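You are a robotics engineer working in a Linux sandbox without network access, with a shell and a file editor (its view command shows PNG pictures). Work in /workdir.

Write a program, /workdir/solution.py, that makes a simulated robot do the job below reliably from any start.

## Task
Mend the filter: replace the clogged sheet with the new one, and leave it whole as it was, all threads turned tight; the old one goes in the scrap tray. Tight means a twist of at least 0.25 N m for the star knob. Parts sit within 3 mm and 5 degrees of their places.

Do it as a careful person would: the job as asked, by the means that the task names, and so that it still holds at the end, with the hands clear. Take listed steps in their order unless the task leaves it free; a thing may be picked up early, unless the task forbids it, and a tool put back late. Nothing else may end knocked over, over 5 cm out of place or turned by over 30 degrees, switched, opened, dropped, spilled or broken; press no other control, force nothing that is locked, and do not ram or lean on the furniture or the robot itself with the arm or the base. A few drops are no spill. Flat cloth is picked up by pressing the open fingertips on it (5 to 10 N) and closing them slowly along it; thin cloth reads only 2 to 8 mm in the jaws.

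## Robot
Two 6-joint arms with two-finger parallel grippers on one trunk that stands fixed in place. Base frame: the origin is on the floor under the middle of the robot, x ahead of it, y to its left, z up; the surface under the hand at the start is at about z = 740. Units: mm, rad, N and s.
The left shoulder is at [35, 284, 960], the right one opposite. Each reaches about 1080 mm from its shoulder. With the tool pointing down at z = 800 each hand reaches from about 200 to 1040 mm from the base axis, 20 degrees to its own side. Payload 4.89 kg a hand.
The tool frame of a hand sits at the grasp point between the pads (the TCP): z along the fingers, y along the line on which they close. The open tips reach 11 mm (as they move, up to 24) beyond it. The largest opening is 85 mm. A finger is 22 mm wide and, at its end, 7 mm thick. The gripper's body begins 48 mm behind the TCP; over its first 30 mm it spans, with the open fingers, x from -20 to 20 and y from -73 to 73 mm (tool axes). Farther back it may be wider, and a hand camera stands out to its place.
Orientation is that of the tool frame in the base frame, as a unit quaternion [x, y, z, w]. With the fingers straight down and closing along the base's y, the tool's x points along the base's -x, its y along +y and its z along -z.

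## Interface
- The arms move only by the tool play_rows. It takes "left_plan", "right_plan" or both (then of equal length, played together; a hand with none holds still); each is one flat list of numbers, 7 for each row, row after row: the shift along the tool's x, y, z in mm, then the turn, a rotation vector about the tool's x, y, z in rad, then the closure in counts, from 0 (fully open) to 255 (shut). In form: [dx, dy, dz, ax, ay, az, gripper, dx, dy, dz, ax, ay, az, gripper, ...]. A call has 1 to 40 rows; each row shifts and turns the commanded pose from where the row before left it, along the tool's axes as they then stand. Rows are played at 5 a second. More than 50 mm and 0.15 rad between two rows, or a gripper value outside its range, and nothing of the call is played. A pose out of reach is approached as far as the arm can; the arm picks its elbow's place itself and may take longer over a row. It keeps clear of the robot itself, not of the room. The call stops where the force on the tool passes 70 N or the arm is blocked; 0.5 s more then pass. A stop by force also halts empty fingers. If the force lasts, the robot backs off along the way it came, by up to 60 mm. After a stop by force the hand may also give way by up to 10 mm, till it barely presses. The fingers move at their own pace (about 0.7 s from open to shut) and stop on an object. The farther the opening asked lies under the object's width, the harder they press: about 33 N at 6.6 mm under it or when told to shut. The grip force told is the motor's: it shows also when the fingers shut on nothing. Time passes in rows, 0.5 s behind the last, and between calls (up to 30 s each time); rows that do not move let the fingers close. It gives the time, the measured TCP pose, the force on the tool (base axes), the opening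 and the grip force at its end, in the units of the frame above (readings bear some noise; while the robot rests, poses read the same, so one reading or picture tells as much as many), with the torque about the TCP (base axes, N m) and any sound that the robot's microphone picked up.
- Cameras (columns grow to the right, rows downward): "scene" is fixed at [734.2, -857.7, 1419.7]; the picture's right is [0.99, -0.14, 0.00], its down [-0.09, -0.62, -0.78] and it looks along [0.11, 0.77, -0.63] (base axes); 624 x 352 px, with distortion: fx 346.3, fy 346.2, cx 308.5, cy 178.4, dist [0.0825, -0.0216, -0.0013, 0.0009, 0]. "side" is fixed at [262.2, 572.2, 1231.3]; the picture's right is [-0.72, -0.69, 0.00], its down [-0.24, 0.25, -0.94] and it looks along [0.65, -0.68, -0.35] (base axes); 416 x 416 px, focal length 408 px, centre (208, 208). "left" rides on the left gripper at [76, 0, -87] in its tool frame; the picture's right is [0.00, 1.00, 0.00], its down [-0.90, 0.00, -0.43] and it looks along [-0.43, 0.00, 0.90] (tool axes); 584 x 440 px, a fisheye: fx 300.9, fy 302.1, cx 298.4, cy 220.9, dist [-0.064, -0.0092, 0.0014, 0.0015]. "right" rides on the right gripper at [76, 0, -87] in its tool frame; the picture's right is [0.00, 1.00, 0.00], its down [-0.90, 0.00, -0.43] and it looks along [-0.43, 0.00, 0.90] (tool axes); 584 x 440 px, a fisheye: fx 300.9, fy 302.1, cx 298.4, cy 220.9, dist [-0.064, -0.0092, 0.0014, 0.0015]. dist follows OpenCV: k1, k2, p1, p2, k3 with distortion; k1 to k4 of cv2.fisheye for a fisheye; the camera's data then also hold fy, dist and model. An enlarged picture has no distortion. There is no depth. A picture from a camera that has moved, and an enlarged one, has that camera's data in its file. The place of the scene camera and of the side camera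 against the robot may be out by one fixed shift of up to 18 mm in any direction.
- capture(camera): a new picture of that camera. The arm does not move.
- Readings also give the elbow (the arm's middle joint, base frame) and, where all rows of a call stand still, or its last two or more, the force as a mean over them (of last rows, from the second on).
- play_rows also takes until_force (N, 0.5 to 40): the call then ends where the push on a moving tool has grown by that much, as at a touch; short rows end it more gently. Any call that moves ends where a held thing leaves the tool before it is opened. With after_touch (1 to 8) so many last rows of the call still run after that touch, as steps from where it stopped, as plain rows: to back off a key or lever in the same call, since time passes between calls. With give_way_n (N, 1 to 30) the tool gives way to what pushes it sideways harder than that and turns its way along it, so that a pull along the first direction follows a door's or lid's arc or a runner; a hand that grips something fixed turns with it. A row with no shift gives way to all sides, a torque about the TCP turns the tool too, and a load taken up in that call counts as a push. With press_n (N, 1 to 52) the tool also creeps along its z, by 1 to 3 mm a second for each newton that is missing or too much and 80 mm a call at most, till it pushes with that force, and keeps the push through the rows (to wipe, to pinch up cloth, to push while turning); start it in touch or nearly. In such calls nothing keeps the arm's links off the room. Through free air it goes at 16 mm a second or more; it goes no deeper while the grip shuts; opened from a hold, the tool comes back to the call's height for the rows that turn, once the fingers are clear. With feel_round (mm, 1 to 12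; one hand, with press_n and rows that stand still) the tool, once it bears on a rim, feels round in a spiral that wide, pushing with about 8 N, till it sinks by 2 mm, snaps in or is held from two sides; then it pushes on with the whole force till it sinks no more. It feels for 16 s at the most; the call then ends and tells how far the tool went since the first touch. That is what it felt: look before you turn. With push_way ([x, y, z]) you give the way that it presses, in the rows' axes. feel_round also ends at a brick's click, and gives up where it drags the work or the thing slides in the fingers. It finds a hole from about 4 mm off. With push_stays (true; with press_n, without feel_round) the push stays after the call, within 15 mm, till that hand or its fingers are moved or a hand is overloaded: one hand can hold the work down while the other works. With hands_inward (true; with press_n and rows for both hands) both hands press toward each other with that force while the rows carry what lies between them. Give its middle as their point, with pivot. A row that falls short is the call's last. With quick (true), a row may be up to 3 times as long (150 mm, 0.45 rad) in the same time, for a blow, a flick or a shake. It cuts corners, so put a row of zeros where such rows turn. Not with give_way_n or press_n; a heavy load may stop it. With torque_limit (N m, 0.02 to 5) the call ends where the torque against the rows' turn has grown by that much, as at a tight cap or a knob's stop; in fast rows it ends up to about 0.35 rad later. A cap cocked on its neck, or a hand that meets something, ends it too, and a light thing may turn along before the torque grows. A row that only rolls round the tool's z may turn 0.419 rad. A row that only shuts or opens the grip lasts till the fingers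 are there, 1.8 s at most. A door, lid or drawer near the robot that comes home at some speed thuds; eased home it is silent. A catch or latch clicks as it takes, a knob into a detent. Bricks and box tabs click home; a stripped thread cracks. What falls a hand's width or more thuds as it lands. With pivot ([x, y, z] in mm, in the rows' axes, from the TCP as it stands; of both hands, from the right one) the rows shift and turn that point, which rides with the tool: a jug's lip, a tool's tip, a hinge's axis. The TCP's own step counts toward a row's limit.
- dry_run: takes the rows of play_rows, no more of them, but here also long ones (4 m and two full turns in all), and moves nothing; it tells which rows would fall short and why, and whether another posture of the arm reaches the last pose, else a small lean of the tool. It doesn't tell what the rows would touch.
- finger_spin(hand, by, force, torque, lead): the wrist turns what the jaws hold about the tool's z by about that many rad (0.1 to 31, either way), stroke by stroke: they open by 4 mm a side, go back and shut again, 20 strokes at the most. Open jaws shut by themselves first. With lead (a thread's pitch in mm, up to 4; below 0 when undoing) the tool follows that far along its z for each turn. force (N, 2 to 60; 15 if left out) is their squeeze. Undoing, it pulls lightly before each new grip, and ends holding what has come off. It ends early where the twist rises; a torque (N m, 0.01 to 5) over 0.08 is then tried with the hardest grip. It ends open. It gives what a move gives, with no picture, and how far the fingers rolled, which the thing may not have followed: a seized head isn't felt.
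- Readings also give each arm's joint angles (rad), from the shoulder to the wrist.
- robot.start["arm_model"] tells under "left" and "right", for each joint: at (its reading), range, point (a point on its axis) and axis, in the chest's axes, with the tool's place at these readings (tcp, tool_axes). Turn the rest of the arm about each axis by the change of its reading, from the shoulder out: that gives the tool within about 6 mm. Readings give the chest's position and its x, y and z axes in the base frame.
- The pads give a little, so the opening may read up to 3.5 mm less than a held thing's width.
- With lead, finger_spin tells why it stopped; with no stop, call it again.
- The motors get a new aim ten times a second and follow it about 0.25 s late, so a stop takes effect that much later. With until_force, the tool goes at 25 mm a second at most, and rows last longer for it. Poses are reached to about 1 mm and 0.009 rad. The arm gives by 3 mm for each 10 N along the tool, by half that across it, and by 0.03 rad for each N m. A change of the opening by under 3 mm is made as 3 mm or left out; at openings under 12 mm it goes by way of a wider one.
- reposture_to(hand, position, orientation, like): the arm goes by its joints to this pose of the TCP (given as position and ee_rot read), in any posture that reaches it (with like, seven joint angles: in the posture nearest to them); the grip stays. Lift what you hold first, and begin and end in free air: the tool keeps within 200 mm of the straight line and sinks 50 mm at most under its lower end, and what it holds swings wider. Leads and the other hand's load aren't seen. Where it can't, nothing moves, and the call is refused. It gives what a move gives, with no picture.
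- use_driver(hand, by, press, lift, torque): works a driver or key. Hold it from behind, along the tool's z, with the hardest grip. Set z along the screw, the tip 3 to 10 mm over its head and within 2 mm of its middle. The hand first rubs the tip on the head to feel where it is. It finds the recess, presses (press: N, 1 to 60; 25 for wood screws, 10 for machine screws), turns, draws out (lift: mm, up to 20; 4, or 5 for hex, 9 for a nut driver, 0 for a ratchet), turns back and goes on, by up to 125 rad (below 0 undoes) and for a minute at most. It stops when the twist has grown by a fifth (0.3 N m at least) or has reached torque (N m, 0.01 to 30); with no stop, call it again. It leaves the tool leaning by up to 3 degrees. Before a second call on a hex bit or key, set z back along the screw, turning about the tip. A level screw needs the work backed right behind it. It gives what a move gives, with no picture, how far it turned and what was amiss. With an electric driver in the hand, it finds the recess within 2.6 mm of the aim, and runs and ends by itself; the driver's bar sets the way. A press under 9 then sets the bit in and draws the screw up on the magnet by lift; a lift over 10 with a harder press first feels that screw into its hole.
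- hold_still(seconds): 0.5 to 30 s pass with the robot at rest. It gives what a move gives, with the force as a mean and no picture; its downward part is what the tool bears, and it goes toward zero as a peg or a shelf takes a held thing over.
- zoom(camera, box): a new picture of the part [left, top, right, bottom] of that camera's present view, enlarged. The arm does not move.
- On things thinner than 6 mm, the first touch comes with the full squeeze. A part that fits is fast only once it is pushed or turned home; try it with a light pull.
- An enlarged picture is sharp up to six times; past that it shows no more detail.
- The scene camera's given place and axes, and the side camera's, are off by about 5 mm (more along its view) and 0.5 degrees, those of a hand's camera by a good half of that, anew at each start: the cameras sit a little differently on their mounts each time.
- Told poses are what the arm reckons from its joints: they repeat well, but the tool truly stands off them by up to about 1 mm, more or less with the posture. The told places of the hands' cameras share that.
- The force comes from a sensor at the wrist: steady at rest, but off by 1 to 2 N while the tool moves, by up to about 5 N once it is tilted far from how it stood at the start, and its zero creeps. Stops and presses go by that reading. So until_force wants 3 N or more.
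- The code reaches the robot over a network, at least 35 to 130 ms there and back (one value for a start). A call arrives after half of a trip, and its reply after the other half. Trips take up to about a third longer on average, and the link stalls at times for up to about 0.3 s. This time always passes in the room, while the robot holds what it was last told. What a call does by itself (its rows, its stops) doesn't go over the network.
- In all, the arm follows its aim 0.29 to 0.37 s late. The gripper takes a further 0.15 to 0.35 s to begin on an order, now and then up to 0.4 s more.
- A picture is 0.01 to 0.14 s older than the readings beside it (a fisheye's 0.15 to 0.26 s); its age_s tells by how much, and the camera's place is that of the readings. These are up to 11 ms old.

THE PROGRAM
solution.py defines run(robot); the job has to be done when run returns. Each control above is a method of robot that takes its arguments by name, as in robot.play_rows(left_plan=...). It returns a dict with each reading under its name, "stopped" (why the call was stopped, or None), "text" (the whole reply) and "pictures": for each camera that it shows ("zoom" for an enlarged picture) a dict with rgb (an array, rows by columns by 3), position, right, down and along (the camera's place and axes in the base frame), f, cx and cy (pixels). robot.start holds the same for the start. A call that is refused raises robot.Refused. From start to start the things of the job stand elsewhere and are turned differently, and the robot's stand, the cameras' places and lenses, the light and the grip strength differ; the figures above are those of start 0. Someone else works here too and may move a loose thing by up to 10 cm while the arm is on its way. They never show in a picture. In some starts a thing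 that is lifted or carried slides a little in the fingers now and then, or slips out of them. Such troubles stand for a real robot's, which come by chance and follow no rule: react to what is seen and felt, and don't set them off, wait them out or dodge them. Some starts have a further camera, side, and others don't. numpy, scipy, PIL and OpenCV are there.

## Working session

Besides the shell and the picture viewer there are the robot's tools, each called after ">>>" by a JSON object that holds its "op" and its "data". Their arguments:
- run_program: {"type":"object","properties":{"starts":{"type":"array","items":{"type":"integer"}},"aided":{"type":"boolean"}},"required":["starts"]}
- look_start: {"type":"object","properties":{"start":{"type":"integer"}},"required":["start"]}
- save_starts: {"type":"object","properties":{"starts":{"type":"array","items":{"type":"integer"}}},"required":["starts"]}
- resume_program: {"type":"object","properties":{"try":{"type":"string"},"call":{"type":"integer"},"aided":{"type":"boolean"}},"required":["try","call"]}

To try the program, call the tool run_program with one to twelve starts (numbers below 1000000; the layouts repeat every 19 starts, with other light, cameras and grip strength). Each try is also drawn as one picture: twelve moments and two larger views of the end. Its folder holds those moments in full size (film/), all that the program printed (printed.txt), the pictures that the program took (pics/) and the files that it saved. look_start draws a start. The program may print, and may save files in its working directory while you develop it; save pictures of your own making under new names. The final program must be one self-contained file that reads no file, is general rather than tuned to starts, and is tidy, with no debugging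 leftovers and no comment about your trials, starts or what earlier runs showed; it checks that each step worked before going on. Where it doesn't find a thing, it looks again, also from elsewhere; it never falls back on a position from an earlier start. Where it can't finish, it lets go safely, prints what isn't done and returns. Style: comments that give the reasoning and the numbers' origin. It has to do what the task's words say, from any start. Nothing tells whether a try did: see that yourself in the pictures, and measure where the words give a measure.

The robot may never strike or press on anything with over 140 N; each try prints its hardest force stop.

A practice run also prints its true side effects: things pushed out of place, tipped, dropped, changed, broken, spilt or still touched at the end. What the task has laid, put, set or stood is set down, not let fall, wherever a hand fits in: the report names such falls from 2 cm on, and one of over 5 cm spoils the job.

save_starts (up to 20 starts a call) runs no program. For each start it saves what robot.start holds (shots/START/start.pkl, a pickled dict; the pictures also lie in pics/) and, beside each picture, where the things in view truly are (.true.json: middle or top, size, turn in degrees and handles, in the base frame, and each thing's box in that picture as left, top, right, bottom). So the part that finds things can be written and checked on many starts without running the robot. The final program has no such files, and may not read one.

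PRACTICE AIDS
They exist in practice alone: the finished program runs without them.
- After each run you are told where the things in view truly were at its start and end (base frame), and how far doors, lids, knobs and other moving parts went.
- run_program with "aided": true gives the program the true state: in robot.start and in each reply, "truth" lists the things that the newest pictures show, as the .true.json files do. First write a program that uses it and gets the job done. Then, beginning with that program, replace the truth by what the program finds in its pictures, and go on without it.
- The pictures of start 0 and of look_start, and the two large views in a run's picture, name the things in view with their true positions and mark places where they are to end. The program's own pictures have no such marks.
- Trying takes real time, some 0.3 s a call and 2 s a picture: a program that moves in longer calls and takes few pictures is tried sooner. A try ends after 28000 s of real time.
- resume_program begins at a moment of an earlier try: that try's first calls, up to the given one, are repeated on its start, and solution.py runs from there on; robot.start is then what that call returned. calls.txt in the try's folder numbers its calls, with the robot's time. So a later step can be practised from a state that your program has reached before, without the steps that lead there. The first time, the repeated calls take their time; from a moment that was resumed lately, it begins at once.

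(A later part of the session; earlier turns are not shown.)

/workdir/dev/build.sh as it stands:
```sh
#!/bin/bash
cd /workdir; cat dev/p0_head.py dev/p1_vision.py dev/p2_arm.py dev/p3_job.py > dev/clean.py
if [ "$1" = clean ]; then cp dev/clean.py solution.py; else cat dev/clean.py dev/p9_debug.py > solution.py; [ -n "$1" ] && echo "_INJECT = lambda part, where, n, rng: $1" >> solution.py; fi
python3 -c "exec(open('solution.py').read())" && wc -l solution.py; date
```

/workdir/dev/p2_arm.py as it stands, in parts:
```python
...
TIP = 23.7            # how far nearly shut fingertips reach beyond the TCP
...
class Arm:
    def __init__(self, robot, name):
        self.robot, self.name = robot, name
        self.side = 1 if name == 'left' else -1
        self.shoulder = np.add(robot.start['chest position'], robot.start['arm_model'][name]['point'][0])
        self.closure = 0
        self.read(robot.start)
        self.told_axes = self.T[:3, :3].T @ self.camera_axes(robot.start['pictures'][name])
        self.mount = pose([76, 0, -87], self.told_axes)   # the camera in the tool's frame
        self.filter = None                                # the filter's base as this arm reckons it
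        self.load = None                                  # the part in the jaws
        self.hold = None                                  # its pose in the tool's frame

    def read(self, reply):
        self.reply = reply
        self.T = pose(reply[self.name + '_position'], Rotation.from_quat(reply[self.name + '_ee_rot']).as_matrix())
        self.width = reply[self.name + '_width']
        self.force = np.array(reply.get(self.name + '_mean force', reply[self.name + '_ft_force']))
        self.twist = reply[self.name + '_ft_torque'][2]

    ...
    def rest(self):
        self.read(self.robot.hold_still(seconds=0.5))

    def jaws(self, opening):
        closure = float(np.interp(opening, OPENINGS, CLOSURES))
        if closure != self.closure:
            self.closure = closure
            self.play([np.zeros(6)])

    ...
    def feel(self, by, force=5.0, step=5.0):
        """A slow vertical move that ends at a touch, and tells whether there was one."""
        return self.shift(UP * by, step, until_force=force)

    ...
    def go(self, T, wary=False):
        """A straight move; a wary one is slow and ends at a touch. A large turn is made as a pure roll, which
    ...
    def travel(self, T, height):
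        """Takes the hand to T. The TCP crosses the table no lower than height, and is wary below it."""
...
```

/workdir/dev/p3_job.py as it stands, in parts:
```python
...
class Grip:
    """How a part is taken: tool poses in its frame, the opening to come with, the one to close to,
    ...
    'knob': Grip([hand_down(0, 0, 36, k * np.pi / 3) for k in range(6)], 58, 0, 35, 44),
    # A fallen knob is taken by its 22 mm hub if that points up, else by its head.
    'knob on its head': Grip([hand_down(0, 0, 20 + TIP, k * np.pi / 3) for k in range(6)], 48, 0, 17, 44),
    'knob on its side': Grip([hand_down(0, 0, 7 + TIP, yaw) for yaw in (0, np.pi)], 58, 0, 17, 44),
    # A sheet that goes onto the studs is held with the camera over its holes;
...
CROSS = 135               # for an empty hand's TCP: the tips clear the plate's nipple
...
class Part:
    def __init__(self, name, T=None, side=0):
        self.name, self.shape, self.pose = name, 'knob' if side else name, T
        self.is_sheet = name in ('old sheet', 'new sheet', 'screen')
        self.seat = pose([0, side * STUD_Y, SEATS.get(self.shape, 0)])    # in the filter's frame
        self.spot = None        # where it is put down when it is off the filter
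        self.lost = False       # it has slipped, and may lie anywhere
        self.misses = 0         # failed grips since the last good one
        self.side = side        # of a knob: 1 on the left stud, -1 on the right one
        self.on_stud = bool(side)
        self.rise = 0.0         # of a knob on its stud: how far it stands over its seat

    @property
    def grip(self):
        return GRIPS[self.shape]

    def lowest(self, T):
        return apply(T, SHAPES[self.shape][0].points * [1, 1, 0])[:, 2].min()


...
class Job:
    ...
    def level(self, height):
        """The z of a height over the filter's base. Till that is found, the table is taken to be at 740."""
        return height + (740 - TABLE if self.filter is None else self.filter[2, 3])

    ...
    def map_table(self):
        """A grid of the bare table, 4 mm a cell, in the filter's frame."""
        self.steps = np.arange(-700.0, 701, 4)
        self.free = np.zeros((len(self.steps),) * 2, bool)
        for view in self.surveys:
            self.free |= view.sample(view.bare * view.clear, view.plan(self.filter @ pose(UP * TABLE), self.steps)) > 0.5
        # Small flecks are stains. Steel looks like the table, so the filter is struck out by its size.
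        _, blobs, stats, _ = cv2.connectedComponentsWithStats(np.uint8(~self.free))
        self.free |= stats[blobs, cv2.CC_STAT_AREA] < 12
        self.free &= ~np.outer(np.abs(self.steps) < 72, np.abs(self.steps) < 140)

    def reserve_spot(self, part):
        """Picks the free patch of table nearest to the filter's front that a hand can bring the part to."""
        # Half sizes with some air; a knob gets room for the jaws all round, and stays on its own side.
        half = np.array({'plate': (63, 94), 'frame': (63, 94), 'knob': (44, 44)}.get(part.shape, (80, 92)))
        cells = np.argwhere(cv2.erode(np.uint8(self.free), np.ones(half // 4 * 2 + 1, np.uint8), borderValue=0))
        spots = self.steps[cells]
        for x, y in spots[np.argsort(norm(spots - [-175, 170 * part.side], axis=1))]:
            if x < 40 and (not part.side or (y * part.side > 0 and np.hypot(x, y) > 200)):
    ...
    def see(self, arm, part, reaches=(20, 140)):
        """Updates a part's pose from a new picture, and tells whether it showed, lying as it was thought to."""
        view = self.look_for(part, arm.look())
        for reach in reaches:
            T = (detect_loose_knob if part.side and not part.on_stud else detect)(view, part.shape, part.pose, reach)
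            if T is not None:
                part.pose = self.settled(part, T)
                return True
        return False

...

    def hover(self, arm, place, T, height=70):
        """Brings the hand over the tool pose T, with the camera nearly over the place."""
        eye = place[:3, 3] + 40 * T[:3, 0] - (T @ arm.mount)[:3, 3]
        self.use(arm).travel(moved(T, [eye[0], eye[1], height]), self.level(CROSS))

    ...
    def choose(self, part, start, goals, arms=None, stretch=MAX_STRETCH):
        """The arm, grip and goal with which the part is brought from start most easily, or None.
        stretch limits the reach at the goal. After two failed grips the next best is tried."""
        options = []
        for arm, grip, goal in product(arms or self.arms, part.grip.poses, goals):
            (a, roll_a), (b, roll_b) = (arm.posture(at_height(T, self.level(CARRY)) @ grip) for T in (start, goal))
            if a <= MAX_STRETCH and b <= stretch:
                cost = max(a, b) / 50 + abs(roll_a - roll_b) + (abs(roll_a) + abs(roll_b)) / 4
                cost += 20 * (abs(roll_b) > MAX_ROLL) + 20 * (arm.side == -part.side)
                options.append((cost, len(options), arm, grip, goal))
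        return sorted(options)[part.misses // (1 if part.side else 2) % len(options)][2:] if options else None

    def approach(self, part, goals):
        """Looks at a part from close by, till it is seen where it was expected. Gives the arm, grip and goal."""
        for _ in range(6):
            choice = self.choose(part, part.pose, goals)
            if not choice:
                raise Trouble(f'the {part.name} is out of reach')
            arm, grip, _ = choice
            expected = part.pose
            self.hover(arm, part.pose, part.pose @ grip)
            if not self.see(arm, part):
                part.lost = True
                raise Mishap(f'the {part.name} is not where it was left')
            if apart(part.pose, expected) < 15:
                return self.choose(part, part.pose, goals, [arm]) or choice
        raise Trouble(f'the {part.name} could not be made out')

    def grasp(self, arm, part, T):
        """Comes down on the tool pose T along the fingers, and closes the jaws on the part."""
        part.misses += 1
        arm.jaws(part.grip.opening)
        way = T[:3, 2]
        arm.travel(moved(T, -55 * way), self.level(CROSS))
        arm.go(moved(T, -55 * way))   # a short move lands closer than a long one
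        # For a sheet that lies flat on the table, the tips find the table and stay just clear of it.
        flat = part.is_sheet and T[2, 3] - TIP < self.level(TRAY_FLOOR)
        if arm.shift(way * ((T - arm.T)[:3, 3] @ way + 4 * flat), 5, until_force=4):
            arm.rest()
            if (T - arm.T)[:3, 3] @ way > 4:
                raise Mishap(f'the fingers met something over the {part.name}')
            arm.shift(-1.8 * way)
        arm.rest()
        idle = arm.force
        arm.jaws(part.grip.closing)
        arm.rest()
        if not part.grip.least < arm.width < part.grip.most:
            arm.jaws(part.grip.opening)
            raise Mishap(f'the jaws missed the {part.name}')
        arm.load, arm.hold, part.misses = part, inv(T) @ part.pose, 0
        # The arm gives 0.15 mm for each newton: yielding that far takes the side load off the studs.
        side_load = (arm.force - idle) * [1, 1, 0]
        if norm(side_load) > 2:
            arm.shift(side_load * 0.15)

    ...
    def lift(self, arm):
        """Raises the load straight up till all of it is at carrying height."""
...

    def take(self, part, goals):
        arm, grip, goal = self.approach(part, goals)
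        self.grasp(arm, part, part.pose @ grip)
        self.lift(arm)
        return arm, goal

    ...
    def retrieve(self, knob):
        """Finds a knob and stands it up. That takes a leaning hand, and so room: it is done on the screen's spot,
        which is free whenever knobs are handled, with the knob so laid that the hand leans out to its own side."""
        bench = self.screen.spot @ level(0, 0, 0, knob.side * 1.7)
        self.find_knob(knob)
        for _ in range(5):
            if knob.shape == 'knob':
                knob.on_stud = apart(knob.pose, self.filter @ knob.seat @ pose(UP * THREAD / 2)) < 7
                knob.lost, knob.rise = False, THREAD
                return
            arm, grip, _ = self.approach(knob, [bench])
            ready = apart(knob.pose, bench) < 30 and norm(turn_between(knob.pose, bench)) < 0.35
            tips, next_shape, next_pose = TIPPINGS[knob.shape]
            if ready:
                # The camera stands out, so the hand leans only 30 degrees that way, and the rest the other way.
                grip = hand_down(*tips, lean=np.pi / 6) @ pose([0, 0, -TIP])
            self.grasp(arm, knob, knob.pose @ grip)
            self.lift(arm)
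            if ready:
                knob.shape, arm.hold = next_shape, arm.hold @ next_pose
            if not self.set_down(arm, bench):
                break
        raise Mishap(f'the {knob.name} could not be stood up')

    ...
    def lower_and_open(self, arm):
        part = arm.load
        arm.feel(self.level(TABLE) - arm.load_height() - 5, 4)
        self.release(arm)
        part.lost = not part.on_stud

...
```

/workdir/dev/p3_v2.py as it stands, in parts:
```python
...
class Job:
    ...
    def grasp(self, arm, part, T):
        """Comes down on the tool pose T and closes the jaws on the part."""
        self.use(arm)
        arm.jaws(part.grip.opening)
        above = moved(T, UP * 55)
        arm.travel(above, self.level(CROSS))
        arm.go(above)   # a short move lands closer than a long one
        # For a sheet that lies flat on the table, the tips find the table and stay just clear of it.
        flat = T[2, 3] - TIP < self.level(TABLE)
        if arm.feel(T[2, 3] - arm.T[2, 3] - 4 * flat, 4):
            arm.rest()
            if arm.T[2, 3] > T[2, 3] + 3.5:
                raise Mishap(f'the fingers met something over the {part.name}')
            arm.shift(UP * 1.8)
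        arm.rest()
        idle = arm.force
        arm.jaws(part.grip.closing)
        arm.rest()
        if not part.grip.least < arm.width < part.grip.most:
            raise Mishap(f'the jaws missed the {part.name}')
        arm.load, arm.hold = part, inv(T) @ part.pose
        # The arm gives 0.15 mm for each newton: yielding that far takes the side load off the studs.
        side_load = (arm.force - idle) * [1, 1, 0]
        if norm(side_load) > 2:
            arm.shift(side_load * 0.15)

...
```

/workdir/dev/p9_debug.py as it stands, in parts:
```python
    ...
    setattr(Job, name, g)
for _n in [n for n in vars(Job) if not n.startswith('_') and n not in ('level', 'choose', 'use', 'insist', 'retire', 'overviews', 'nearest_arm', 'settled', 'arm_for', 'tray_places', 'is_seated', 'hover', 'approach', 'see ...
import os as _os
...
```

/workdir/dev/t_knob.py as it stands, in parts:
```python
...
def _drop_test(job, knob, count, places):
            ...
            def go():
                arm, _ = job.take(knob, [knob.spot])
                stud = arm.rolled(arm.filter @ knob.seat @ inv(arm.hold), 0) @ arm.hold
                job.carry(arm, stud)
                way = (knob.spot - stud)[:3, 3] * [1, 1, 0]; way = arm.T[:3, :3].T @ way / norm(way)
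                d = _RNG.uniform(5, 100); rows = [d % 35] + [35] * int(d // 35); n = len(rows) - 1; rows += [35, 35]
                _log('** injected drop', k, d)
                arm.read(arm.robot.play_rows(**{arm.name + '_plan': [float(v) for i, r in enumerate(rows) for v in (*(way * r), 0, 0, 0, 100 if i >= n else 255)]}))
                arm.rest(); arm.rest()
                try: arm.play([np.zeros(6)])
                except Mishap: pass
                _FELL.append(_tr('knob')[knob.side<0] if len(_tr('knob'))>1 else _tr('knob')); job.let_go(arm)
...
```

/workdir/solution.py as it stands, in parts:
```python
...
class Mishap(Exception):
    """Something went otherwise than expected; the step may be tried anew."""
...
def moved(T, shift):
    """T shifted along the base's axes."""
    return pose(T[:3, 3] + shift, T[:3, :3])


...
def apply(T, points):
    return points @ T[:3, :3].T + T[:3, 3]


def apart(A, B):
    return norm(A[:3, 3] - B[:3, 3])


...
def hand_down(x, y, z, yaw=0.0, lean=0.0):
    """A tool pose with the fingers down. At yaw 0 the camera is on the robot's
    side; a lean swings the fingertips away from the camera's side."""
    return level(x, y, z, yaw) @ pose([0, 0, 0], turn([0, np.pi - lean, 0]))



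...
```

```bash
cd /workdir/runs; grep -v "search knob" 021_start6/log.txt | awk '/injected drop 0/{p=1} /injected drop 1/{p=0} p' | sed 's/(\[810.0, 168.0, 833.0\], 0.0, 0), //; s/g[0-9]* until_f=/uf/' | awk '/== grasp/{n++} n==2' | grep -v "capture" | cut -c1-170 | head -30; for s in 1 4 10; do echo start $s; grep -v "search knob" 021_start$s/log.txt | grep -B4 "!! grasp" | grep "uf\|until_f=4" | tail -4 | sed 's/g[0-9]* until_f=/uf/' | cut -c1-120; done; grep -B2 -m1 "met something on" 021_start10/log.txt | cut -c1-170; grep -A3 -m1 "left the fingers" 021_start1/log.txt | cut -c1-120;  grep -B4 -m1 "left the fingers" 021_start1/log.txt | cut -c1-170
```

```text
== grasp right right knob 
  #193 343s r 1r [0. 0. 0. 0. 0. 0.] g111 > [803.5, -41.5, 853.5] q -1.175 F [-0.24, 0.02, 0.26] M 0.02 w 48.4 0.0  
  #194 346s r 9r [38.48  2.04 14.89 -0.    0.    0.02] uf8 > [797.9, -80.2, 838.1] q -1.201 F [-0.1, 0.3, 0.3] M -0.01 w 48.4 0.1  
  #195 346s r 1r [-0.58  0.15 -0.5  -0.    0.    0.  ] g111 > [797.3, -79.5, 838.0] q -1.201 F [-0.2, 0.7, 0.4] M -0.01 w 48.4 0.1  
  #196 349s r 11r [ 0.01  0.15 54.4   0.    0.    0.  ] uf4 > [797.5, -79.3, 784.7] q -1.201 F [0.4, 0.0, 0.6] M 0.01 w 48.4 0.0  
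  #197 350s r still > [797.5, -79.3, 784.9] q -1.201 F [0.58, -0.04, 0.5] M 0.01 w 48.4 0.1  
          ~ star knob [([798.0, -79.0, 757.0], -37.0, 180)]
  #198 352s r 1r [0. 0. 0. 0. 0. 0.] g255 > [797.5, -79.3, 784.8] q -1.197 F [-0.03, -0.21, 0.5] M 0.01 w 21.1 37.4  
  #199 353s r still > [797.5, -79.3, 784.8] q -1.197 F [-0.18, -0.17, 0.47] M 0.01 w 21.1 37.4  
== lift right
          ~ star knob [([798.0, -79.0, 860.0], -37.0, 180)]
  #200 358s r 21r [  -0.02   -0.29 -102.05    0.      0.      0.  ] uf18 > [797.8, -79.4, 887.8] q -1.197 F [-0.2, -0.4, -0.7] M 0.0 w 21.1 37.9  
== check_hold right
   hold right knob [ 0.   0.  43.7] [  0.     0.   104.72]
== set_down right 
== carry right 
          ~ star knob [([637.0, 99.0, 860.0], -21.0, 179)]
  #201 360s r 7r [-179.93  156.96   -0.21   -0.     -0.     -0.29] g255 > [637.1, 98.2, 888.1] q -1.197 F [-0.1, -0.2, -0.6] M 0.01 w 21.1 38.2  
          ~ star knob [([638.0, 98.0, 860.0], 202.0, 180)]
  #202 363s r 9r [0.  0.  0.  0.  0.  2.4] g255 > [637.1, 98.3, 888.0] q 1.21 F [0.0, 0.0, 0.1] M 0.0 w 21.1 37.4  
  #203 364s r 1r [-0.01  0.15  0.25 -0.   -0.   -0.  ] g255 > [637.3, 98.6, 888.1] q 1.208 F [0.2, 0.5, 0.1] M 0.0 w 21.1 38.5  
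== check_hold right
   hold right knob [ 0.   0.  43.7] [  0.     0.   104.72]
== carry right 
  #204 364s r 1r [-0.04 -0.21  0.04 -0.   -0.   -0.  ] g255 > [637.3, 98.5, 888.2] q 1.206 F [0.2, 0.2, 0.2] M -0.01 w 21.1 37.7  
          ~ star knob [([639.0, 98.0, 764.0], 202.0, 180)]
  #205 369s r 20r [-0.18  0.06 96.4   0.    0.    0.  ] uf5.0 > [638.0, 98.8, 792.0] q 1.206 F [0.0, 0.3, -0.6] M 0.0 w 21.1 37.6  
          ~ star knob [([639.0, 98.0, 757.0], 202.0, 180)]
  #206 371s r 15r [-0.06  0.02 30.    0.    0.    0.  ] uf4 > [637.9, 98.8, 784.6] q 1.206 F [0.0, 0.2, 0.9] M 0.01 w 21.1 37.5 STOP in row 6 (right hand): the force on t
  #207 372s r still > [637.9, 98.8, 784.6] q 1.206 F [0.1, 0.21, 0.51] M 0.01 w 21.1 37.4  
start 1
  #294 576s r 11r [-0.  -0.  54.2  0.   0.   0. ] uf4 > [716.6, -181.2, 789.0] q 0.133 F [0.3, 0.5, 2.2] M 0.01 w 58.3 0
  #318 628s r 12r [-0.22  0.11 55.3   0.    0.    0.  ] uf4 > [719.2, -181.7, 789.0] q -3.025 F [0.4, 0.6, 1.6] M 0.02 w
  #344 685s l 12r [-0.22 -0.34 56.    0.    0.    0.  ] uf4 > [717.1, -179.9, 789.2] q 0.635 F [-0.3, 0.4, 0.6] M 0.02 w
  #371 746s l 11r [-0.22  0.1  55.    0.    0.    0.  ] uf4 > [719.7, -180.7, 789.0] q -2.503 F [-0.3, 0.3, 0.3] M 0.04 
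start 4
  #442 870s l 12r [ 0.11  0.11 55.2   0.    0.    0.  ] uf4 > [832.3, 131.1, 796.4] q 0.192 F [0.1, 2.5, 1.5] M -0.06 w 
  #466 922s l 12r [ 0.21 -0.23 55.2   0.    0.    0.  ] uf4 > [826.8, 132.0, 797.9] q -3.004 F [0.8, 1.8, 0.2] M -0.02 w
  #489 970s l 11r [ 0.34  0.2  54.3   0.    0.    0.  ] uf4 > [832.9, 129.0, 797.4] q 0.08 F [-0.1, 2.1, 1.1] M -0.01 w 
  #513 1021s l 11r [-0.21  0.23 54.6   0.    0.    0.  ] uf4 > [829.0, 131.1, 798.8] q -3.018 F [1.1, 1.2, 0.0] M 0.01 w
start 10
  #587 1117s l 12r [-0.21  0.07 55.5   0.    0.    0.  ] uf4 > [844.8, 84.5, 790.2] q -0.436 F [-0.7, 1.7, 1.1] M 0.01 w
  #613 1170s l 12r [ 0.07  0.21 55.5   0.    0.    0.  ] uf4 > [847.0, 83.0, 791.7] q 2.747 F [-0.4, 1.0, 0.9] M 0.0 w 5
  #636 1217s l 11r [-0.18 -0.17 54.7   0.    0.    0.  ] uf4 > [845.6, 85.3, 790.7] q -0.449 F [0.6, 1.0, 0.7] M 0.02 w 
  #662 1268s l 12r [-0.14 -0.07 55.5   0.    0.    0.  ] uf4 > [847.6, 82.8, 790.9] q 2.73 F [-0.5, 1.7, 0.6] M -0.01 w 
  #170 287s l 1r [0. 0. 0. 0. 0. 0.] g80 > [805.6, 57.7, 842.6] q 0.607 F [-0.41, -0.25, 0.19] M 0.02 w 58.5 0.1  
  #171 289s l 8r [35.91 -3.39 15.9   0.   -0.    0.14] g80 until_f=8 > [787.3, 50.8, 835.6] q 0.534 F [-1.0, 1.2, 2.4] M -0.02 w 58.5 0.1 STOP in row 7 (left hand): the f
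!! grasp Mishap('the hand met something on its way')
!! carry Mishap('the right knob has left the fingers')
!! set_down Mishap('the right knob has left the fingers')
!! put_aside Mishap('the right knob has left the fingers')
!! take_off Mishap('the right knob has left the fingers')
          ~ star knob [([810.0, 68.0, 833.0], 0.0, 0), ([753.0, -508.0, 860.0], 215.0, 0)]
  #121 208s r 13r [ -4.55 436.89  -0.81  -0.     0.     0.59] g255 > [752.4, -507.7, 880.1] q -3.025 F [0.2, 0.6, 0.3] M 0.0 w 40.7 38.7  
          ~ star knob [([810.0, 68.0, 833.0], 0.0, 0), ([752.0, -508.0, 756.0], 44.0, 0)]
  #122 211s r 11r [0.   0.   0.   0.   0.   3.02] g255 > [752.4, -508.0, 880.1] q 0.0 F [-0.6, -0.1, -0.1] M 0.0 w 0.0 29.0 STOP in row 11 (right hand): the held thing le
!! carry Mishap('the right knob has left the fingers')
```

```bash
cd /workdir/runs; grep -v "search knob" 021_start6/log.txt | sed 's/(\[810.0, 168.0, 833.0\], 0.0, 0), //; s/g[0-9]* until_f=/uf/' > /tmp/l.txt; grep -n "~ scrap tray\|injected\|heard" /tmp/l.txt | cut -c1-130 | head -24; n=$(grep -n "~ scrap tray" /tmp/l.txt | head -3 | tail -1 | cut -d: -f1); sed -n "$((n-14)),$((n+8))p" /tmp/l.txt | cut -c1-165
```

```text
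15:          ~ scrap tray [([830.0, -220.0, 755.0], 0.0, 0)]
272:** injected drop 0 94.5170712134937
274:  #147 254s r 5r [134.88 -94.2   -0.01   0.     0.     0.  ] g100 > [720.6, -106.2, 879.1] q -0.134 F [0.1, 0.2, 0.1] M 0.02 w
542:** injected drop 1 22.287066570868394
730:** injected drop 2 68.40258349786055
732:          ~ scrap tray [([830.0, -221.0, 755.0], 0.0, 0)]
733:  #413 764s r 4r [113.47 -79.24   1.39   0.     0.     0.  ] g100 > [733.7, -83.8, 877.3] q -0.108 F [-0.3, 0.3, 0.1] M -0.02 
773:          ~ scrap tray [([836.0, -213.0, 755.0], 3.0, 0)]
778:          ~ scrap tray [([836.0, -213.0, 854.0], 3.0, 2)]
785:          ~ scrap tray [([697.0, -22.0, 855.0], 20.0, 1)]
788:          ~ scrap tray [([503.0, 98.0, 854.0], 263.0, 2)]
791:          ~ scrap tray [([504.0, 100.0, 856.0], 263.0, 1)]
797:          ~ scrap tray [([504.0, 98.0, 856.0], 263.0, 1)]
800:          ~ scrap tray [([502.0, 99.0, 761.0], 263.0, 1)]
803:          ~ scrap tray [([502.0, 99.0, 755.0], 263.0, 1)]
808:          ~ scrap tray [([499.0, 99.0, 748.0], 263.0, 9)]
811:          ~ scrap tray [([505.0, 100.0, 739.0], 262.0, 21)]
814:          ~ scrap tray [([526.0, 100.0, 740.0], 259.0, 38)]
816:  #453 839s r 2r [  0.33  -0.92 -90.89   0.     0.     0.  ] g80 > [635.7, 98.8, 920.5] q 2.248 F [-0.2, 0.0, 0.1] M -0.02 w 5
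934:** injected drop 3 70.93294640532622
1122:** injected drop 4 49.48531905633299
  #429 793s r 18r [ 0.07  0.19 45.    0.    0.    0.  ] uf4 > [809.5, -80.7, 803.2] q -0.005 F [-0.9, 0.1, 2.1] M 0.01 w 0.0 29.7 STOP in row 17 (right hand): the fo
  #430 794s r still > [809.5, -80.7, 803.3] q -0.005 F [-0.48, 0.2, 1.31] M 0.01 w 0.0 30.2  
  #431 795s r 1r [ -0.06  -0.17 -40.     0.     0.     0.  ] g255 > [809.5, -81.2, 842.7] q -0.007 F [-0.9, -0.2, 0.2] M -0.01 w 0.0 29.9  
  #432 798s r 8r [-37.56  -8.18   3.86  -0.    -0.     0.27] uf8 > [848.1, -84.2, 838.9] q 0.25 F [0.1, 0.0, 0.8] M 0.0 w 0.0 30.1  
  #433 798s r still > [847.9, -84.0, 838.9] q 0.25 F [0.09, -0.01, 0.75] M -0.01 w 0.0 30.1  
  #434 capture right
    match_knob knob on its side (813.5 -80.9 738.1 y3.2 t0.000) 0.42 truth [([819.0, -80.0, 760.0], -1.0, 90)]
== grasp right right knob 
  #435 802s r 1r [0. 0. 0. 0. 0. 0.] g80 > [848.0, -84.1, 838.9] q 0.25 F [0.06, -0.01, 0.73] M -0.01 w 58.4 0.1  
  #436 804s r 8r [34.38  3.94 15.22  0.   -0.01 -0.06] uf8 > [813.7, -80.3, 823.6] q 0.201 F [-0.7, 0.4, -0.3] M 0.0 w 58.4 0.0  
  #437 805s r 1r [ 0.25 -0.57 -0.2   0.   -0.    0.  ] g80 > [813.5, -80.9, 823.8] q 0.208 F [-0.4, 0.3, 0.3] M 0.0 w 58.4 0.1  
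  #438 808s r 11r [-0.  0. 55.  0.  0.  0.] uf4 > [813.7, -81.2, 769.0] q 0.208 F [-0.2, 0.0, 0.7] M 0.0 w 58.4 0.0  
  #439 809s r still > [813.7, -81.2, 769.0] q 0.208 F [-0.18, -0.01, 0.61] M 0.0 w 58.4 0.0  
          ~ star knob [([819.0, -79.0, 760.0], 2.0, 90)]
          ~ scrap tray [([836.0, -213.0, 755.0], 3.0, 0)]
  #440 815s r 1r [0. 0. 0. 0. 0. 0.] g255 > [813.2, -80.9, 769.6] q 0.209 F [-0.94, 0.04, 2.78] M -0.08 w 42.4 37.9  
  #441 816s r still > [813.2, -80.9, 769.6] q 0.209 F [-1.04, 0.23, 5.31] M -0.02 w 42.4 37.9  
== lift right
          ~ star knob [([820.0, -79.0, 862.0], 2.0, 90)]
          ~ scrap tray [([836.0, -213.0, 854.0], 3.0, 2)]
  #442 821s r 21r [  -0.41   -0.43 -104.31    0.      0.      0.  ] uf18 > [813.6, -80.9, 871.6] q 0.206 F [0.1, -0.3, -3.3] M -0.02 w 42.4 38.2  
== check_hold right
   hold right knob [ 0.   0.  30.7] [0. 0. 0.]
```

```bash
cd /workdir/dev; python3 - <<'EOF'
def sub(f, a, b, n=1):
    s=open(f).read(); assert s.count(a)==n, (a, s.count(a)); open(f,'w').write(s.replace(a,b))
def between(f, a, b, new):
    s=open(f).read(); i=s.index(a); j=s.index(b,i) if b else len(s); open(f,'w').write(s[:i]+new+s[j:])
f='p3_job.py'
sub(f,"""Grip([hand_down(0, 0, 7 + TIP, yaw) for yaw in (0, np.pi)], 58, 0, 17, 44)""","""Grip([hand_down(6 * (k % 2), 0, 6 + TIP, k * np.pi / 2) for k in range(4)], 58, 0, 17, 46)""")
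sub(f,"if that points up, else by its head.","if that points up, else across its head or end to end.")
sub(f,"""    def lowest(self, T):""","""    @property
    def is_loose_knob(self):
        return bool(self.side) and not self.on_stud

    def lowest(self, T):""")
sub(f,"detect_loose_knob if part.side and not part.on_stud else detect","detect_loose_knob if part.is_loose_knob else detect")
sub(f,"""np.abs(self.steps) < 140)
""","""np.abs(self.steps) < 140)
        inside, outside = (cv2.distanceTransform(np.uint8(cells), cv2.DIST_L2, 3) for cells in (self.free, ~self.free))
        self.room = 4 * (inside - outside)

    def finger_room(self, T):
        \"\"\"How far the open fingers at the tool pose T stay from all that stood on the table at first.\"\"\"
        fingers = apply(inv(self.filter) @ T, np.array([[0, 40, 0], [0, -40, 0]]))
        return min(self.room[tuple(np.searchsorted(self.steps[:-1], finger[:2]))] for finger in fingers)
""")
sub(f,"""                options.append((cost,""","""                if part.is_loose_knob:
                    cost += max(0, 5 - self.finger_room(start @ grip)) / 3
                options.append((cost,""")
sub(f,"""            self.hover(arm, part.pose, part.pose @ grip)
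""","""            # Over a knob that lies beside the filter, the hand has to stay higher than that.
            self.hover(arm, part.pose, part.pose @ grip, 125 if part.side and apart(expected, self.filter) < 190 else 70)
""")
sub(f,"def hover(self, arm, place, T, height=70):","def hover(self, arm, place, T, height):")
sub(f,"""        arm.travel(moved(T, -55 * way), self.level(CROSS))
        arm.go(moved(T, -55 * way))   # a short move lands closer than a long one
""","""        before = moved(T, -way * max(55, (T - arm.T)[:3, 3] @ way - 15))
        arm.travel(before, self.level(CROSS))
        arm.go(before)      # a short move lands closer than a long one
""")
sub(f,"""        idle = arm.force
""","""        arm.idle_force = arm.force
""")
sub(f,"(arm.force - idle) *","(arm.force - arm.idle_force) *")
sub(f,"""    def take(self, part, goals):
        arm, grip, goal = self.approach(part, goals)
        self.grasp(arm, part, part.pose @ grip)
        self.lift(arm)
""","""    def pick_up(self, arm, part, grip):
        self.grasp(arm, part, part.pose @ grip)
        if part.side:
            # A knob weighs half a newton; with the rim of the 4 N tray caught beside it, it weighs more.
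            arm.feel(15, 18)
            arm.rest()
            if (arm.idle_force - arm.force)[2] > 2.2:
                self.lower_and_open(arm)
                part.misses += 1
                raise Mishap(f'the jaws have caught something with the {part.name}')
        self.lift(arm)

    def take(self, part, goals):
        arm, grip, goal = self.approach(part, goals)
        self.pick_up(arm, part, grip)
""")
sub(f,"""            self.grasp(arm, knob, knob.pose @ grip)
            self.lift(arm)
""","""            self.pick_up(arm, knob, grip)
""")
sub(f,"arm.load, arm.hold, part.misses = part, inv(T) @ part.pose, 0","arm.load, arm.hold = part, inv(T) @ part.pose")
sub(f,"                part.misses += 1\n                raise Mishap(f'the jaws have","                raise Mishap(f'the jaws have")
sub(f,"""caught something with the {part.name}')
        self.lift(arm)
""","""caught something with the {part.name}')
        part.misses = 0
        self.lift(arm)
""")
sub(f,"""        part.misses += 1
        arm.jaws(part.grip.opening)
        way""","""        arm.jaws(part.grip.opening)
        way""")
sub(f,"""    def pick_up(self, arm, part, grip):
""","""    def pick_up(self, arm, part, grip):
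        part.misses += 1
""")
sub('p2_arm.py',"""        self.hold = None  ""","""        self.idle_force = None                            # the reading before the jaws closed on it
        self.hold = None  """)
s=open('t_knob.py').read()
s=s.replace("d = _RNG.uniform(5, 100)","d = _RNG.uniform(5, 60)")
open('t_knob.py','w').write(s)
EOF
sed -i "s/'searches', 'plan')/'searches', 'plan', 'finger_room')/" p9_debug.py
./build.sh; cat t_knob.py >> ../solution.py; python3 -c "exec(open('../solution.py').read())"
```

```text
1376 solution.py
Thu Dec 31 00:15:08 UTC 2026
```

>>> {"op": "run_program", "data": {"starts": [1,4,6,10,3,8], "aided": true}}

```text
start 1: the program ran to its end; ended at 278 s after 152 calls; force stops 0; side effects: none; picture: runs/022_start1/film.png
truly, at the start (base frame, mm): new sheet middle [881.0, 352.0, 758.0], turned -65.0 degrees; hop screen middle [810.0, 0.0, 806.0], turned -90.0 degrees; filter frame middle [810.0, 0.0, 797.0], turned -90.0 degrees; pressure plate middle [810.0, 0.0, 840.0], turned -90.0 degrees; star knob middle [810.0, 68.0, 833.0], turned -90.0 degrees; star knob middle [810.0, -68.0, 833.0], turned -90.0 degrees; clogged sheet middle [810.0, 0.0, 788.0], turned -90.0 degrees; scrap tray top [830.0, -320.0, 744.0], turned -90.0 degrees; scrap tray middle [830.0, -320.0, 755.0], turned -90.0 degrees; sheet rest middle [791.0, 309.0, 748.0], turned -65.0 degrees
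truly, at the end (base frame, mm): new sheet middle [881.0, 352.0, 758.0], turned -65.0 degrees; hop screen middle [810.0, 0.0, 806.0], turned -90.0 degrees; filter frame middle [810.0, 0.0, 797.0], turned -90.0 degrees; pressure plate middle [810.0, 0.0, 840.0], turned -90.0 degrees; star knob middle [810.0, 68.0, 833.0], turned -90.0 degrees; star knob middle [848.0, -507.0, 756.0], turned -46.0 degrees; clogged sheet middle [810.0, 0.0, 788.0], turned -90.0 degrees; scrap tray top [830.0, -320.0, 744.0], turned -90.0 degrees
Stopped, as there is no room to put the right knob down. Not done: off; test

start 4: the program ran to its end; ended at 703 s after 350 calls; force stops 0; side effects: none; picture: runs/022_start4/film.png
truly, at the start (base frame, mm): new sheet middle [884.0, 193.0, 758.0], turned -95.0 degrees; hop screen middle [810.0, 0.0, 806.0], turned -90.0 degrees; filter frame middle [810.0, 0.0, 797.0], turned -90.0 degrees; pressure plate middle [810.0, 0.0, 840.0], turned -90.0 degrees; star knob middle [810.0, 68.0, 833.0], turned -90.0 degrees; star knob middle [810.0, -68.0, 833.0], turned -90.0 degrees; clogged sheet middle [810.0, 0.0, 788.0], turned -90.0 degrees; scrap tray top [830.0, -320.0, 744.0], turned -90.0 degrees; sheet rest middle [784.0, 201.0, 748.0], turned -95.0 degrees
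truly, at the end (base frame, mm): new sheet middle [886.0, 196.0, 758.0], turned -94.0 degrees; hop screen middle [810.0, 0.0, 806.0], turned -90.0 degrees; filter frame middle [810.0, 0.0, 797.0], turned -90.0 degrees; pressure plate middle [810.0, 0.0, 840.0], turned -90.0 degrees; star knob middle [785.0, 135.0, 760.0], turned -31.0 degrees; star knob middle [810.0, -68.0, 833.0], turned -90.0 degrees; clogged sheet middle [810.0, 0.0, 788.0], turned -90.0 degrees; scrap tray top [830.0, -320.0, 744.0], turned -90.0 degrees
Mishap: the fingers met something over the left knob
Mishap: the fingers met something over the left knob
Mishap: the fingers met something over the left knob
Mishap: the fingers met something over the left knob
Mishap: the fingers met something over the left knob
Mishap: the fingers met something over the left knob
Mishap: the fingers met something over the left knob
Mishap: the fingers met something over the left knob
0 TROUBLE it went wrong time after time [([785.0, 135.0, 760.0], 59.0, 90), ([810.0, -68.0, 833.0], 0.0, 0)]
Done: the new sheet is in, both knobs are tight, and the old sheet lies in the tray.

start 6: the program ran to its end; ended at 1031 s after 539 calls; force stops 0; side effects: none; picture: runs/022_start6/film.png
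truly, at the start (base frame, mm): new sheet middle [863.0, 316.0, 758.0], turned -107.0 degrees; hop screen middle [810.0, 100.0, 806.0], turned -90.0 degrees; filter frame middle [810.0, 100.0, 797.0], turned -90.0 degrees; pressure plate middle [810.0, 100.0, 840.0], turned -90.0 degrees; star knob middle [810.0, 168.0, 833.0], turned -90.0 degrees; star knob middle [810.0, 32.0, 833.0], turned -90.0 degrees; clogged sheet middle [810.0, 100.0, 788.0], turned -90.0 degrees; scrap tray top [830.0, -220.0, 744.0], turned -90.0 degrees; sheet rest middle [767.0, 345.0, 748.0], turned -107.0 degrees
truly, at the end (base frame, mm): new sheet middle [863.0, 316.0, 758.0], turned -107.0 degrees; hop screen middle [810.0, 100.0, 806.0], turned -90.0 degrees; filter frame middle [810.0, 100.0, 797.0], turned -90.0 degrees; pressure plate middle [810.0, 100.0, 840.0], turned -90.0 degrees; star knob middle [810.0, 168.0, 833.0], turned -90.0 degrees; star knob middle [811.0, -74.0, 757.0], turned 130.0 degrees; clogged sheet middle [810.0, 100.0, 788.0], turned -90.0 degrees; scrap tray top [831.0, -223.0, 744.0], turned -90.0 degrees; sheet rest middle [767.0, 345.0, 748.0], turned -107.0 degrees
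Mishap: the fingers met something over the right knob
0 fell ([742.0, -75.0, 757.0], -50.0, 60) parked ([635.0, -242.0, 756.0], 184.0, 0)
Mishap: the fingers met something over the right knob
Mishap: the fingers met something over the right knob
Mishap: the fingers met something over the right knob
Mishap: the fingers met something over the right knob
Mishap: the fingers met something over the right knob
Mishap: the fingers met something over the right knob
Mishap: the fingers met something over the right knob
Mishap: the fingers met something over the right knob
1 TROUBLE it went wrong time after time [([810.0, 168.0, 833.0], 0.0, 0), ([811.0, -74.0, 757.0], 220.0, 60)]
Done: the new sheet is in, both knobs are tight, and the old sheet lies in the tray.

start 10: the program ran to its end; ended at 1482 s after 810 calls; force stops 0; side effects: none; picture: runs/022_start10/film.png
truly, at the start (base frame, mm): new sheet middle [893.0, 153.0, 758.0], turned -80.0 degrees; hop screen middle [860.0, -50.0, 806.0], turned -90.0 degrees; filter frame middle [860.0, -50.0, 797.0], turned -90.0 degrees; pressure plate middle [860.0, -50.0, 840.0], turned -90.0 degrees; star knob middle [860.0, 18.0, 833.0], turned -90.0 degrees; star knob middle [860.0, -118.0, 833.0], turned -90.0 degrees; clogged sheet middle [860.0, -50.0, 788.0], turned -90.0 degrees; scrap tray top [880.0, -370.0, 744.0], turned -90.0 degrees; scrap tray middle [880.0, -370.0, 755.0], turned -90.0 degrees
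truly, at the end (base frame, mm): new sheet middle [917.0, 172.0, 758.0], turned -61.0 degrees; hop screen middle [860.0, -50.0, 806.0], turned -90.0 degrees; filter frame middle [860.0, -50.0, 797.0], turned -90.0 degrees; pressure plate middle [860.0, -50.0, 840.0], turned -90.0 degrees; star knob middle [664.0, 217.0, 756.0], turned -97.0 degrees; star knob middle [860.0, -118.0, 833.0], turned -90.0 degrees; clogged sheet middle [860.0, -50.0, 788.0], turned -90.0 degrees; scrap tray top [880.0, -370.0, 744.0], turned -90.0 degrees
0 fell ([775.0, 43.0, 756.0], 31.0, 180) parked ([664.0, 217.0, 756.0], 173.0, 0)
1 fell ([772.0, 113.0, 758.0], -15.0, 58) parked ([664.0, 217.0, 756.0], 233.0, 0)
Mishap: the fingers met something over the left knob
2 fell ([793.0, 68.0, 757.0], 179.0, 60) parked ([664.0, 216.0, 756.0], 113.0, 0)
3 fell ([794.0, 66.0, 756.0], 37.0, 0) parked ([664.0, 217.0, 756.0], 53.0, 0)
Mishap: the jaws missed the left knob
Mishap: the jaws missed the left knob
4 fell ([823.0, 123.0, 760.0], 177.0, 169) parked ([664.0, 217.0, 756.0], -7.0, 0)
Done: the new sheet is in, both knobs are tight, and the old sheet lies in the tray.

start 3: the program ran to its end; ended at 964 s after 516 calls; force stops 0; side effects: filter knob on the floor; picture: runs/022_start3/film.png
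truly, at the start (base frame, mm): new sheet middle [873.0, 308.0, 758.0], turned -89.0 degrees; hop screen middle [810.0, 50.0, 806.0], turned -90.0 degrees; filter frame middle [810.0, 50.0, 797.0], turned -90.0 degrees; pressure plate middle [810.0, 50.0, 840.0], turned -90.0 degrees; star knob middle [810.0, 118.0, 833.0], turned -90.0 degrees; star knob middle [810.0, -18.0, 833.0], turned -90.0 degrees; clogged sheet middle [810.0, 50.0, 788.0], turned -90.0 degrees; scrap tray top [830.0, -270.0, 744.0], turned -90.0 degrees; sheet rest middle [773.0, 307.0, 748.0], turned -89.0 degrees
truly, at the end (base frame, mm): new sheet middle [873.0, 312.0, 758.0], turned -92.0 degrees; hop screen middle [810.0, 50.0, 806.0], turned -90.0 degrees; filter frame middle [810.0, 50.0, 797.0], turned -90.0 degrees; pressure plate middle [810.0, 50.0, 840.0], turned -90.0 degrees; star knob middle [-141.0, 568.0, 20.0], turned -35.0 degrees; star knob middle [810.0, -18.0, 833.0], turned -90.0 degrees; clogged sheet middle [810.0, 50.0, 788.0], turned -90.0 degrees; scrap tray top [830.0, -270.0, 744.0], turned -90.0 degrees; sheet rest middle [773.0, 323.0, 748.0], turned -93.0 degrees
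Mishap: the fingers met something over the left knob
Mishap: the left knob is not where it was left
0 fell ([746.0, 331.0, 764.0], 212.0, 152) parked ([634.0, 213.0, 756.0], 173.0, 0)
1 fell ([778.0, 230.0, 760.0], 120.0, 90) parked ([633.0, 214.0, 756.0], 172.0, 0)
2 TROUBLE the left knob was not found [([-141.0, 568.0, 20.0], 55.0, 90), ([810.0, -18.0, 833.0], 0.0, 0)]
Done: the new sheet is in, both knobs are tight, and the old sheet lies in the tray.

start 8: the program ran to its end; ended at 922 s after 476 calls; force stops 0; side effects: none; picture: runs/022_start8/film.png
truly, at the start (base frame, mm): new sheet middle [921.0, 315.0, 758.0], turned -72.0 degrees; hop screen middle [860.0, 50.0, 806.0], turned -90.0 degrees; filter frame middle [860.0, 50.0, 797.0], turned -90.0 degrees; pressure plate middle [860.0, 50.0, 840.0], turned -90.0 degrees; star knob middle [860.0, 118.0, 833.0], turned -90.0 degrees; star knob middle [860.0, -18.0, 833.0], turned -90.0 degrees; clogged sheet middle [860.0, 50.0, 788.0], turned -90.0 degrees; scrap tray top [880.0, -270.0, 744.0], turned -90.0 degrees
truly, at the end (base frame, mm): 
Mishap: the right knob has left the fingers
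Mishap: the jaws missed the right knob
Mishap: the jaws missed the right knob
Mishap: the jaws missed the right knob
Mishap: the right knob has left the fingers
Mishap: nothing is felt where a thing was seen
Mishap: the jaws missed the right knob
Mishap: the jaws missed the right knob
Mishap: the jaws missed the right knob
0 TROUBLE it went wrong time after time [([860.0, 118.0, 833.0], 0.0, 0), ([678.0, 58.0, 756.0], 76.0, 180)]
Done: the new sheet is in, both knobs are tight, and the old sheet lies in the tray.
```

```bash
cd /workdir/runs; f() { grep -v "search knob" $1/log.txt | sed 's/g[0-9]* until_f=/uf/; s/ t0.000//' ; }; f 022_start1 | grep -n "" | awk '/== lift right/{p=1} p' | grep -v capture | cut -c1-170 | sed 's/(\[810.0, 68.0, 833.0\], 0.0, 0), //' | head -36
```

```text
217:== lift right
218:          ~ star knob [([810.0, -68.0, 858.0], 249.0, 0)]
219:  #121 204s r 1r [ 0.01  0.   -4.44  0.    0.    0.  ] uf18 > [809.0, -68.2, 878.7] q -3.018 F [-0.5, 0.1, -0.4] M -0.02 w 40.7 39.2  
220:== check_hold right
221:   hold right knob [ 0.  0. 36.] [   0.     -0.   -209.44]
222:== put_aside right
223:== set_down right 
224:== carry right 
225:          ~ star knob [([752.0, -508.0, 846.0], 215.0, 1)]
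226:  #122 208s r 13r [ -3.41 436.78  -0.25  -0.    -0.     0.6 ] g255 > [751.2, -507.9, 876.3] q -3.023 F [-0.6, -0.1, -0.1] M 0.0 w 40.7 39.3  
227:          ~ star knob [([751.0, -508.0, 847.0], 43.0, 1)]
228:  #123 211s r 11r [0.   0.   0.   0.   0.   3.02] g255 > [751.5, -507.7, 876.7] q -0.003 F [-0.9, 0.6, 0.1] M 0.0 w 40.7 39.1  
229:          ~ star knob [([752.0, -507.0, 848.0], 43.0, 1)]
230:  #124 212s r 1r [-0.63  0.09 -2.2   0.   -0.    0.  ] g255 > [752.8, -507.6, 878.8] q -0.003 F [-0.7, 0.4, 0.3] M 0.0 w 40.7 38.6  
231:== check_hold right
232:   hold right knob [ 0.  0. 36.] [   0.     -0.   -209.44]
233:== carry right 
234:          ~ star knob [([752.0, -508.0, 849.0], 42.0, 1)]
235:  #125 212s r 1r [ 0.57 -0.42 -0.1   0.   -0.    0.  ] g255 > [752.0, -508.2, 879.2] q 0.005 F [-0.4, 0.2, 0.0] M 0.0 w 40.7 38.8  
236:          ~ star knob [([752.0, -508.0, 757.0], 42.0, 0)]
237:  #126 217s r 20r [ 0.38 -0.06 95.3   0.    0.    0.  ] uf5.0 > [752.4, -508.4, 786.5] q 0.005 F [-0.5, 0.6, 0.9] M 0.0 w 40.7 38.8 STOP in row 20 (right hand): the f
238:  #127 218s r still > [752.4, -508.4, 786.5] q 0.005 F [-0.27, 0.29, 0.58] M 0.0 w 40.7 38.8  
239:== lift right
240:          ~ star knob [([751.0, -508.0, 849.0], 42.0, 0)]
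241:  #128 223s r 19r [ -0.37   0.06 -92.48   0.     0.     0.  ] uf18 > [751.7, -507.6, 879.4] q 0.005 F [-0.2, 0.0, -0.6] M -0.01 w 40.7 38.8  
242:== check_hold right
243:   hold right knob [ 0.  0. 36.] [   0.     -0.   -209.44]
244:== reserve_spot right knob
245:   spot right knob (636.2 -536.1 739.9 y0.2)
246:== set_down right 
247:== carry right 
248:          ~ star knob [([636.0, -537.0, 850.0], 36.0, 0)]
249:  #129 224s r 4r [ 97.83 -67.61  -0.19   0.     0.     0.1 ] g255 > [636.3, -536.9, 879.5] q -0.007 F [-0.9, 0.2, -0.1] M -0.01 w 40.7 39.2  
250:== check_hold right
251:   hold right knob [ 0.  0. 36.] [   0.     -0.   -209.44]
252:== carry right 
```

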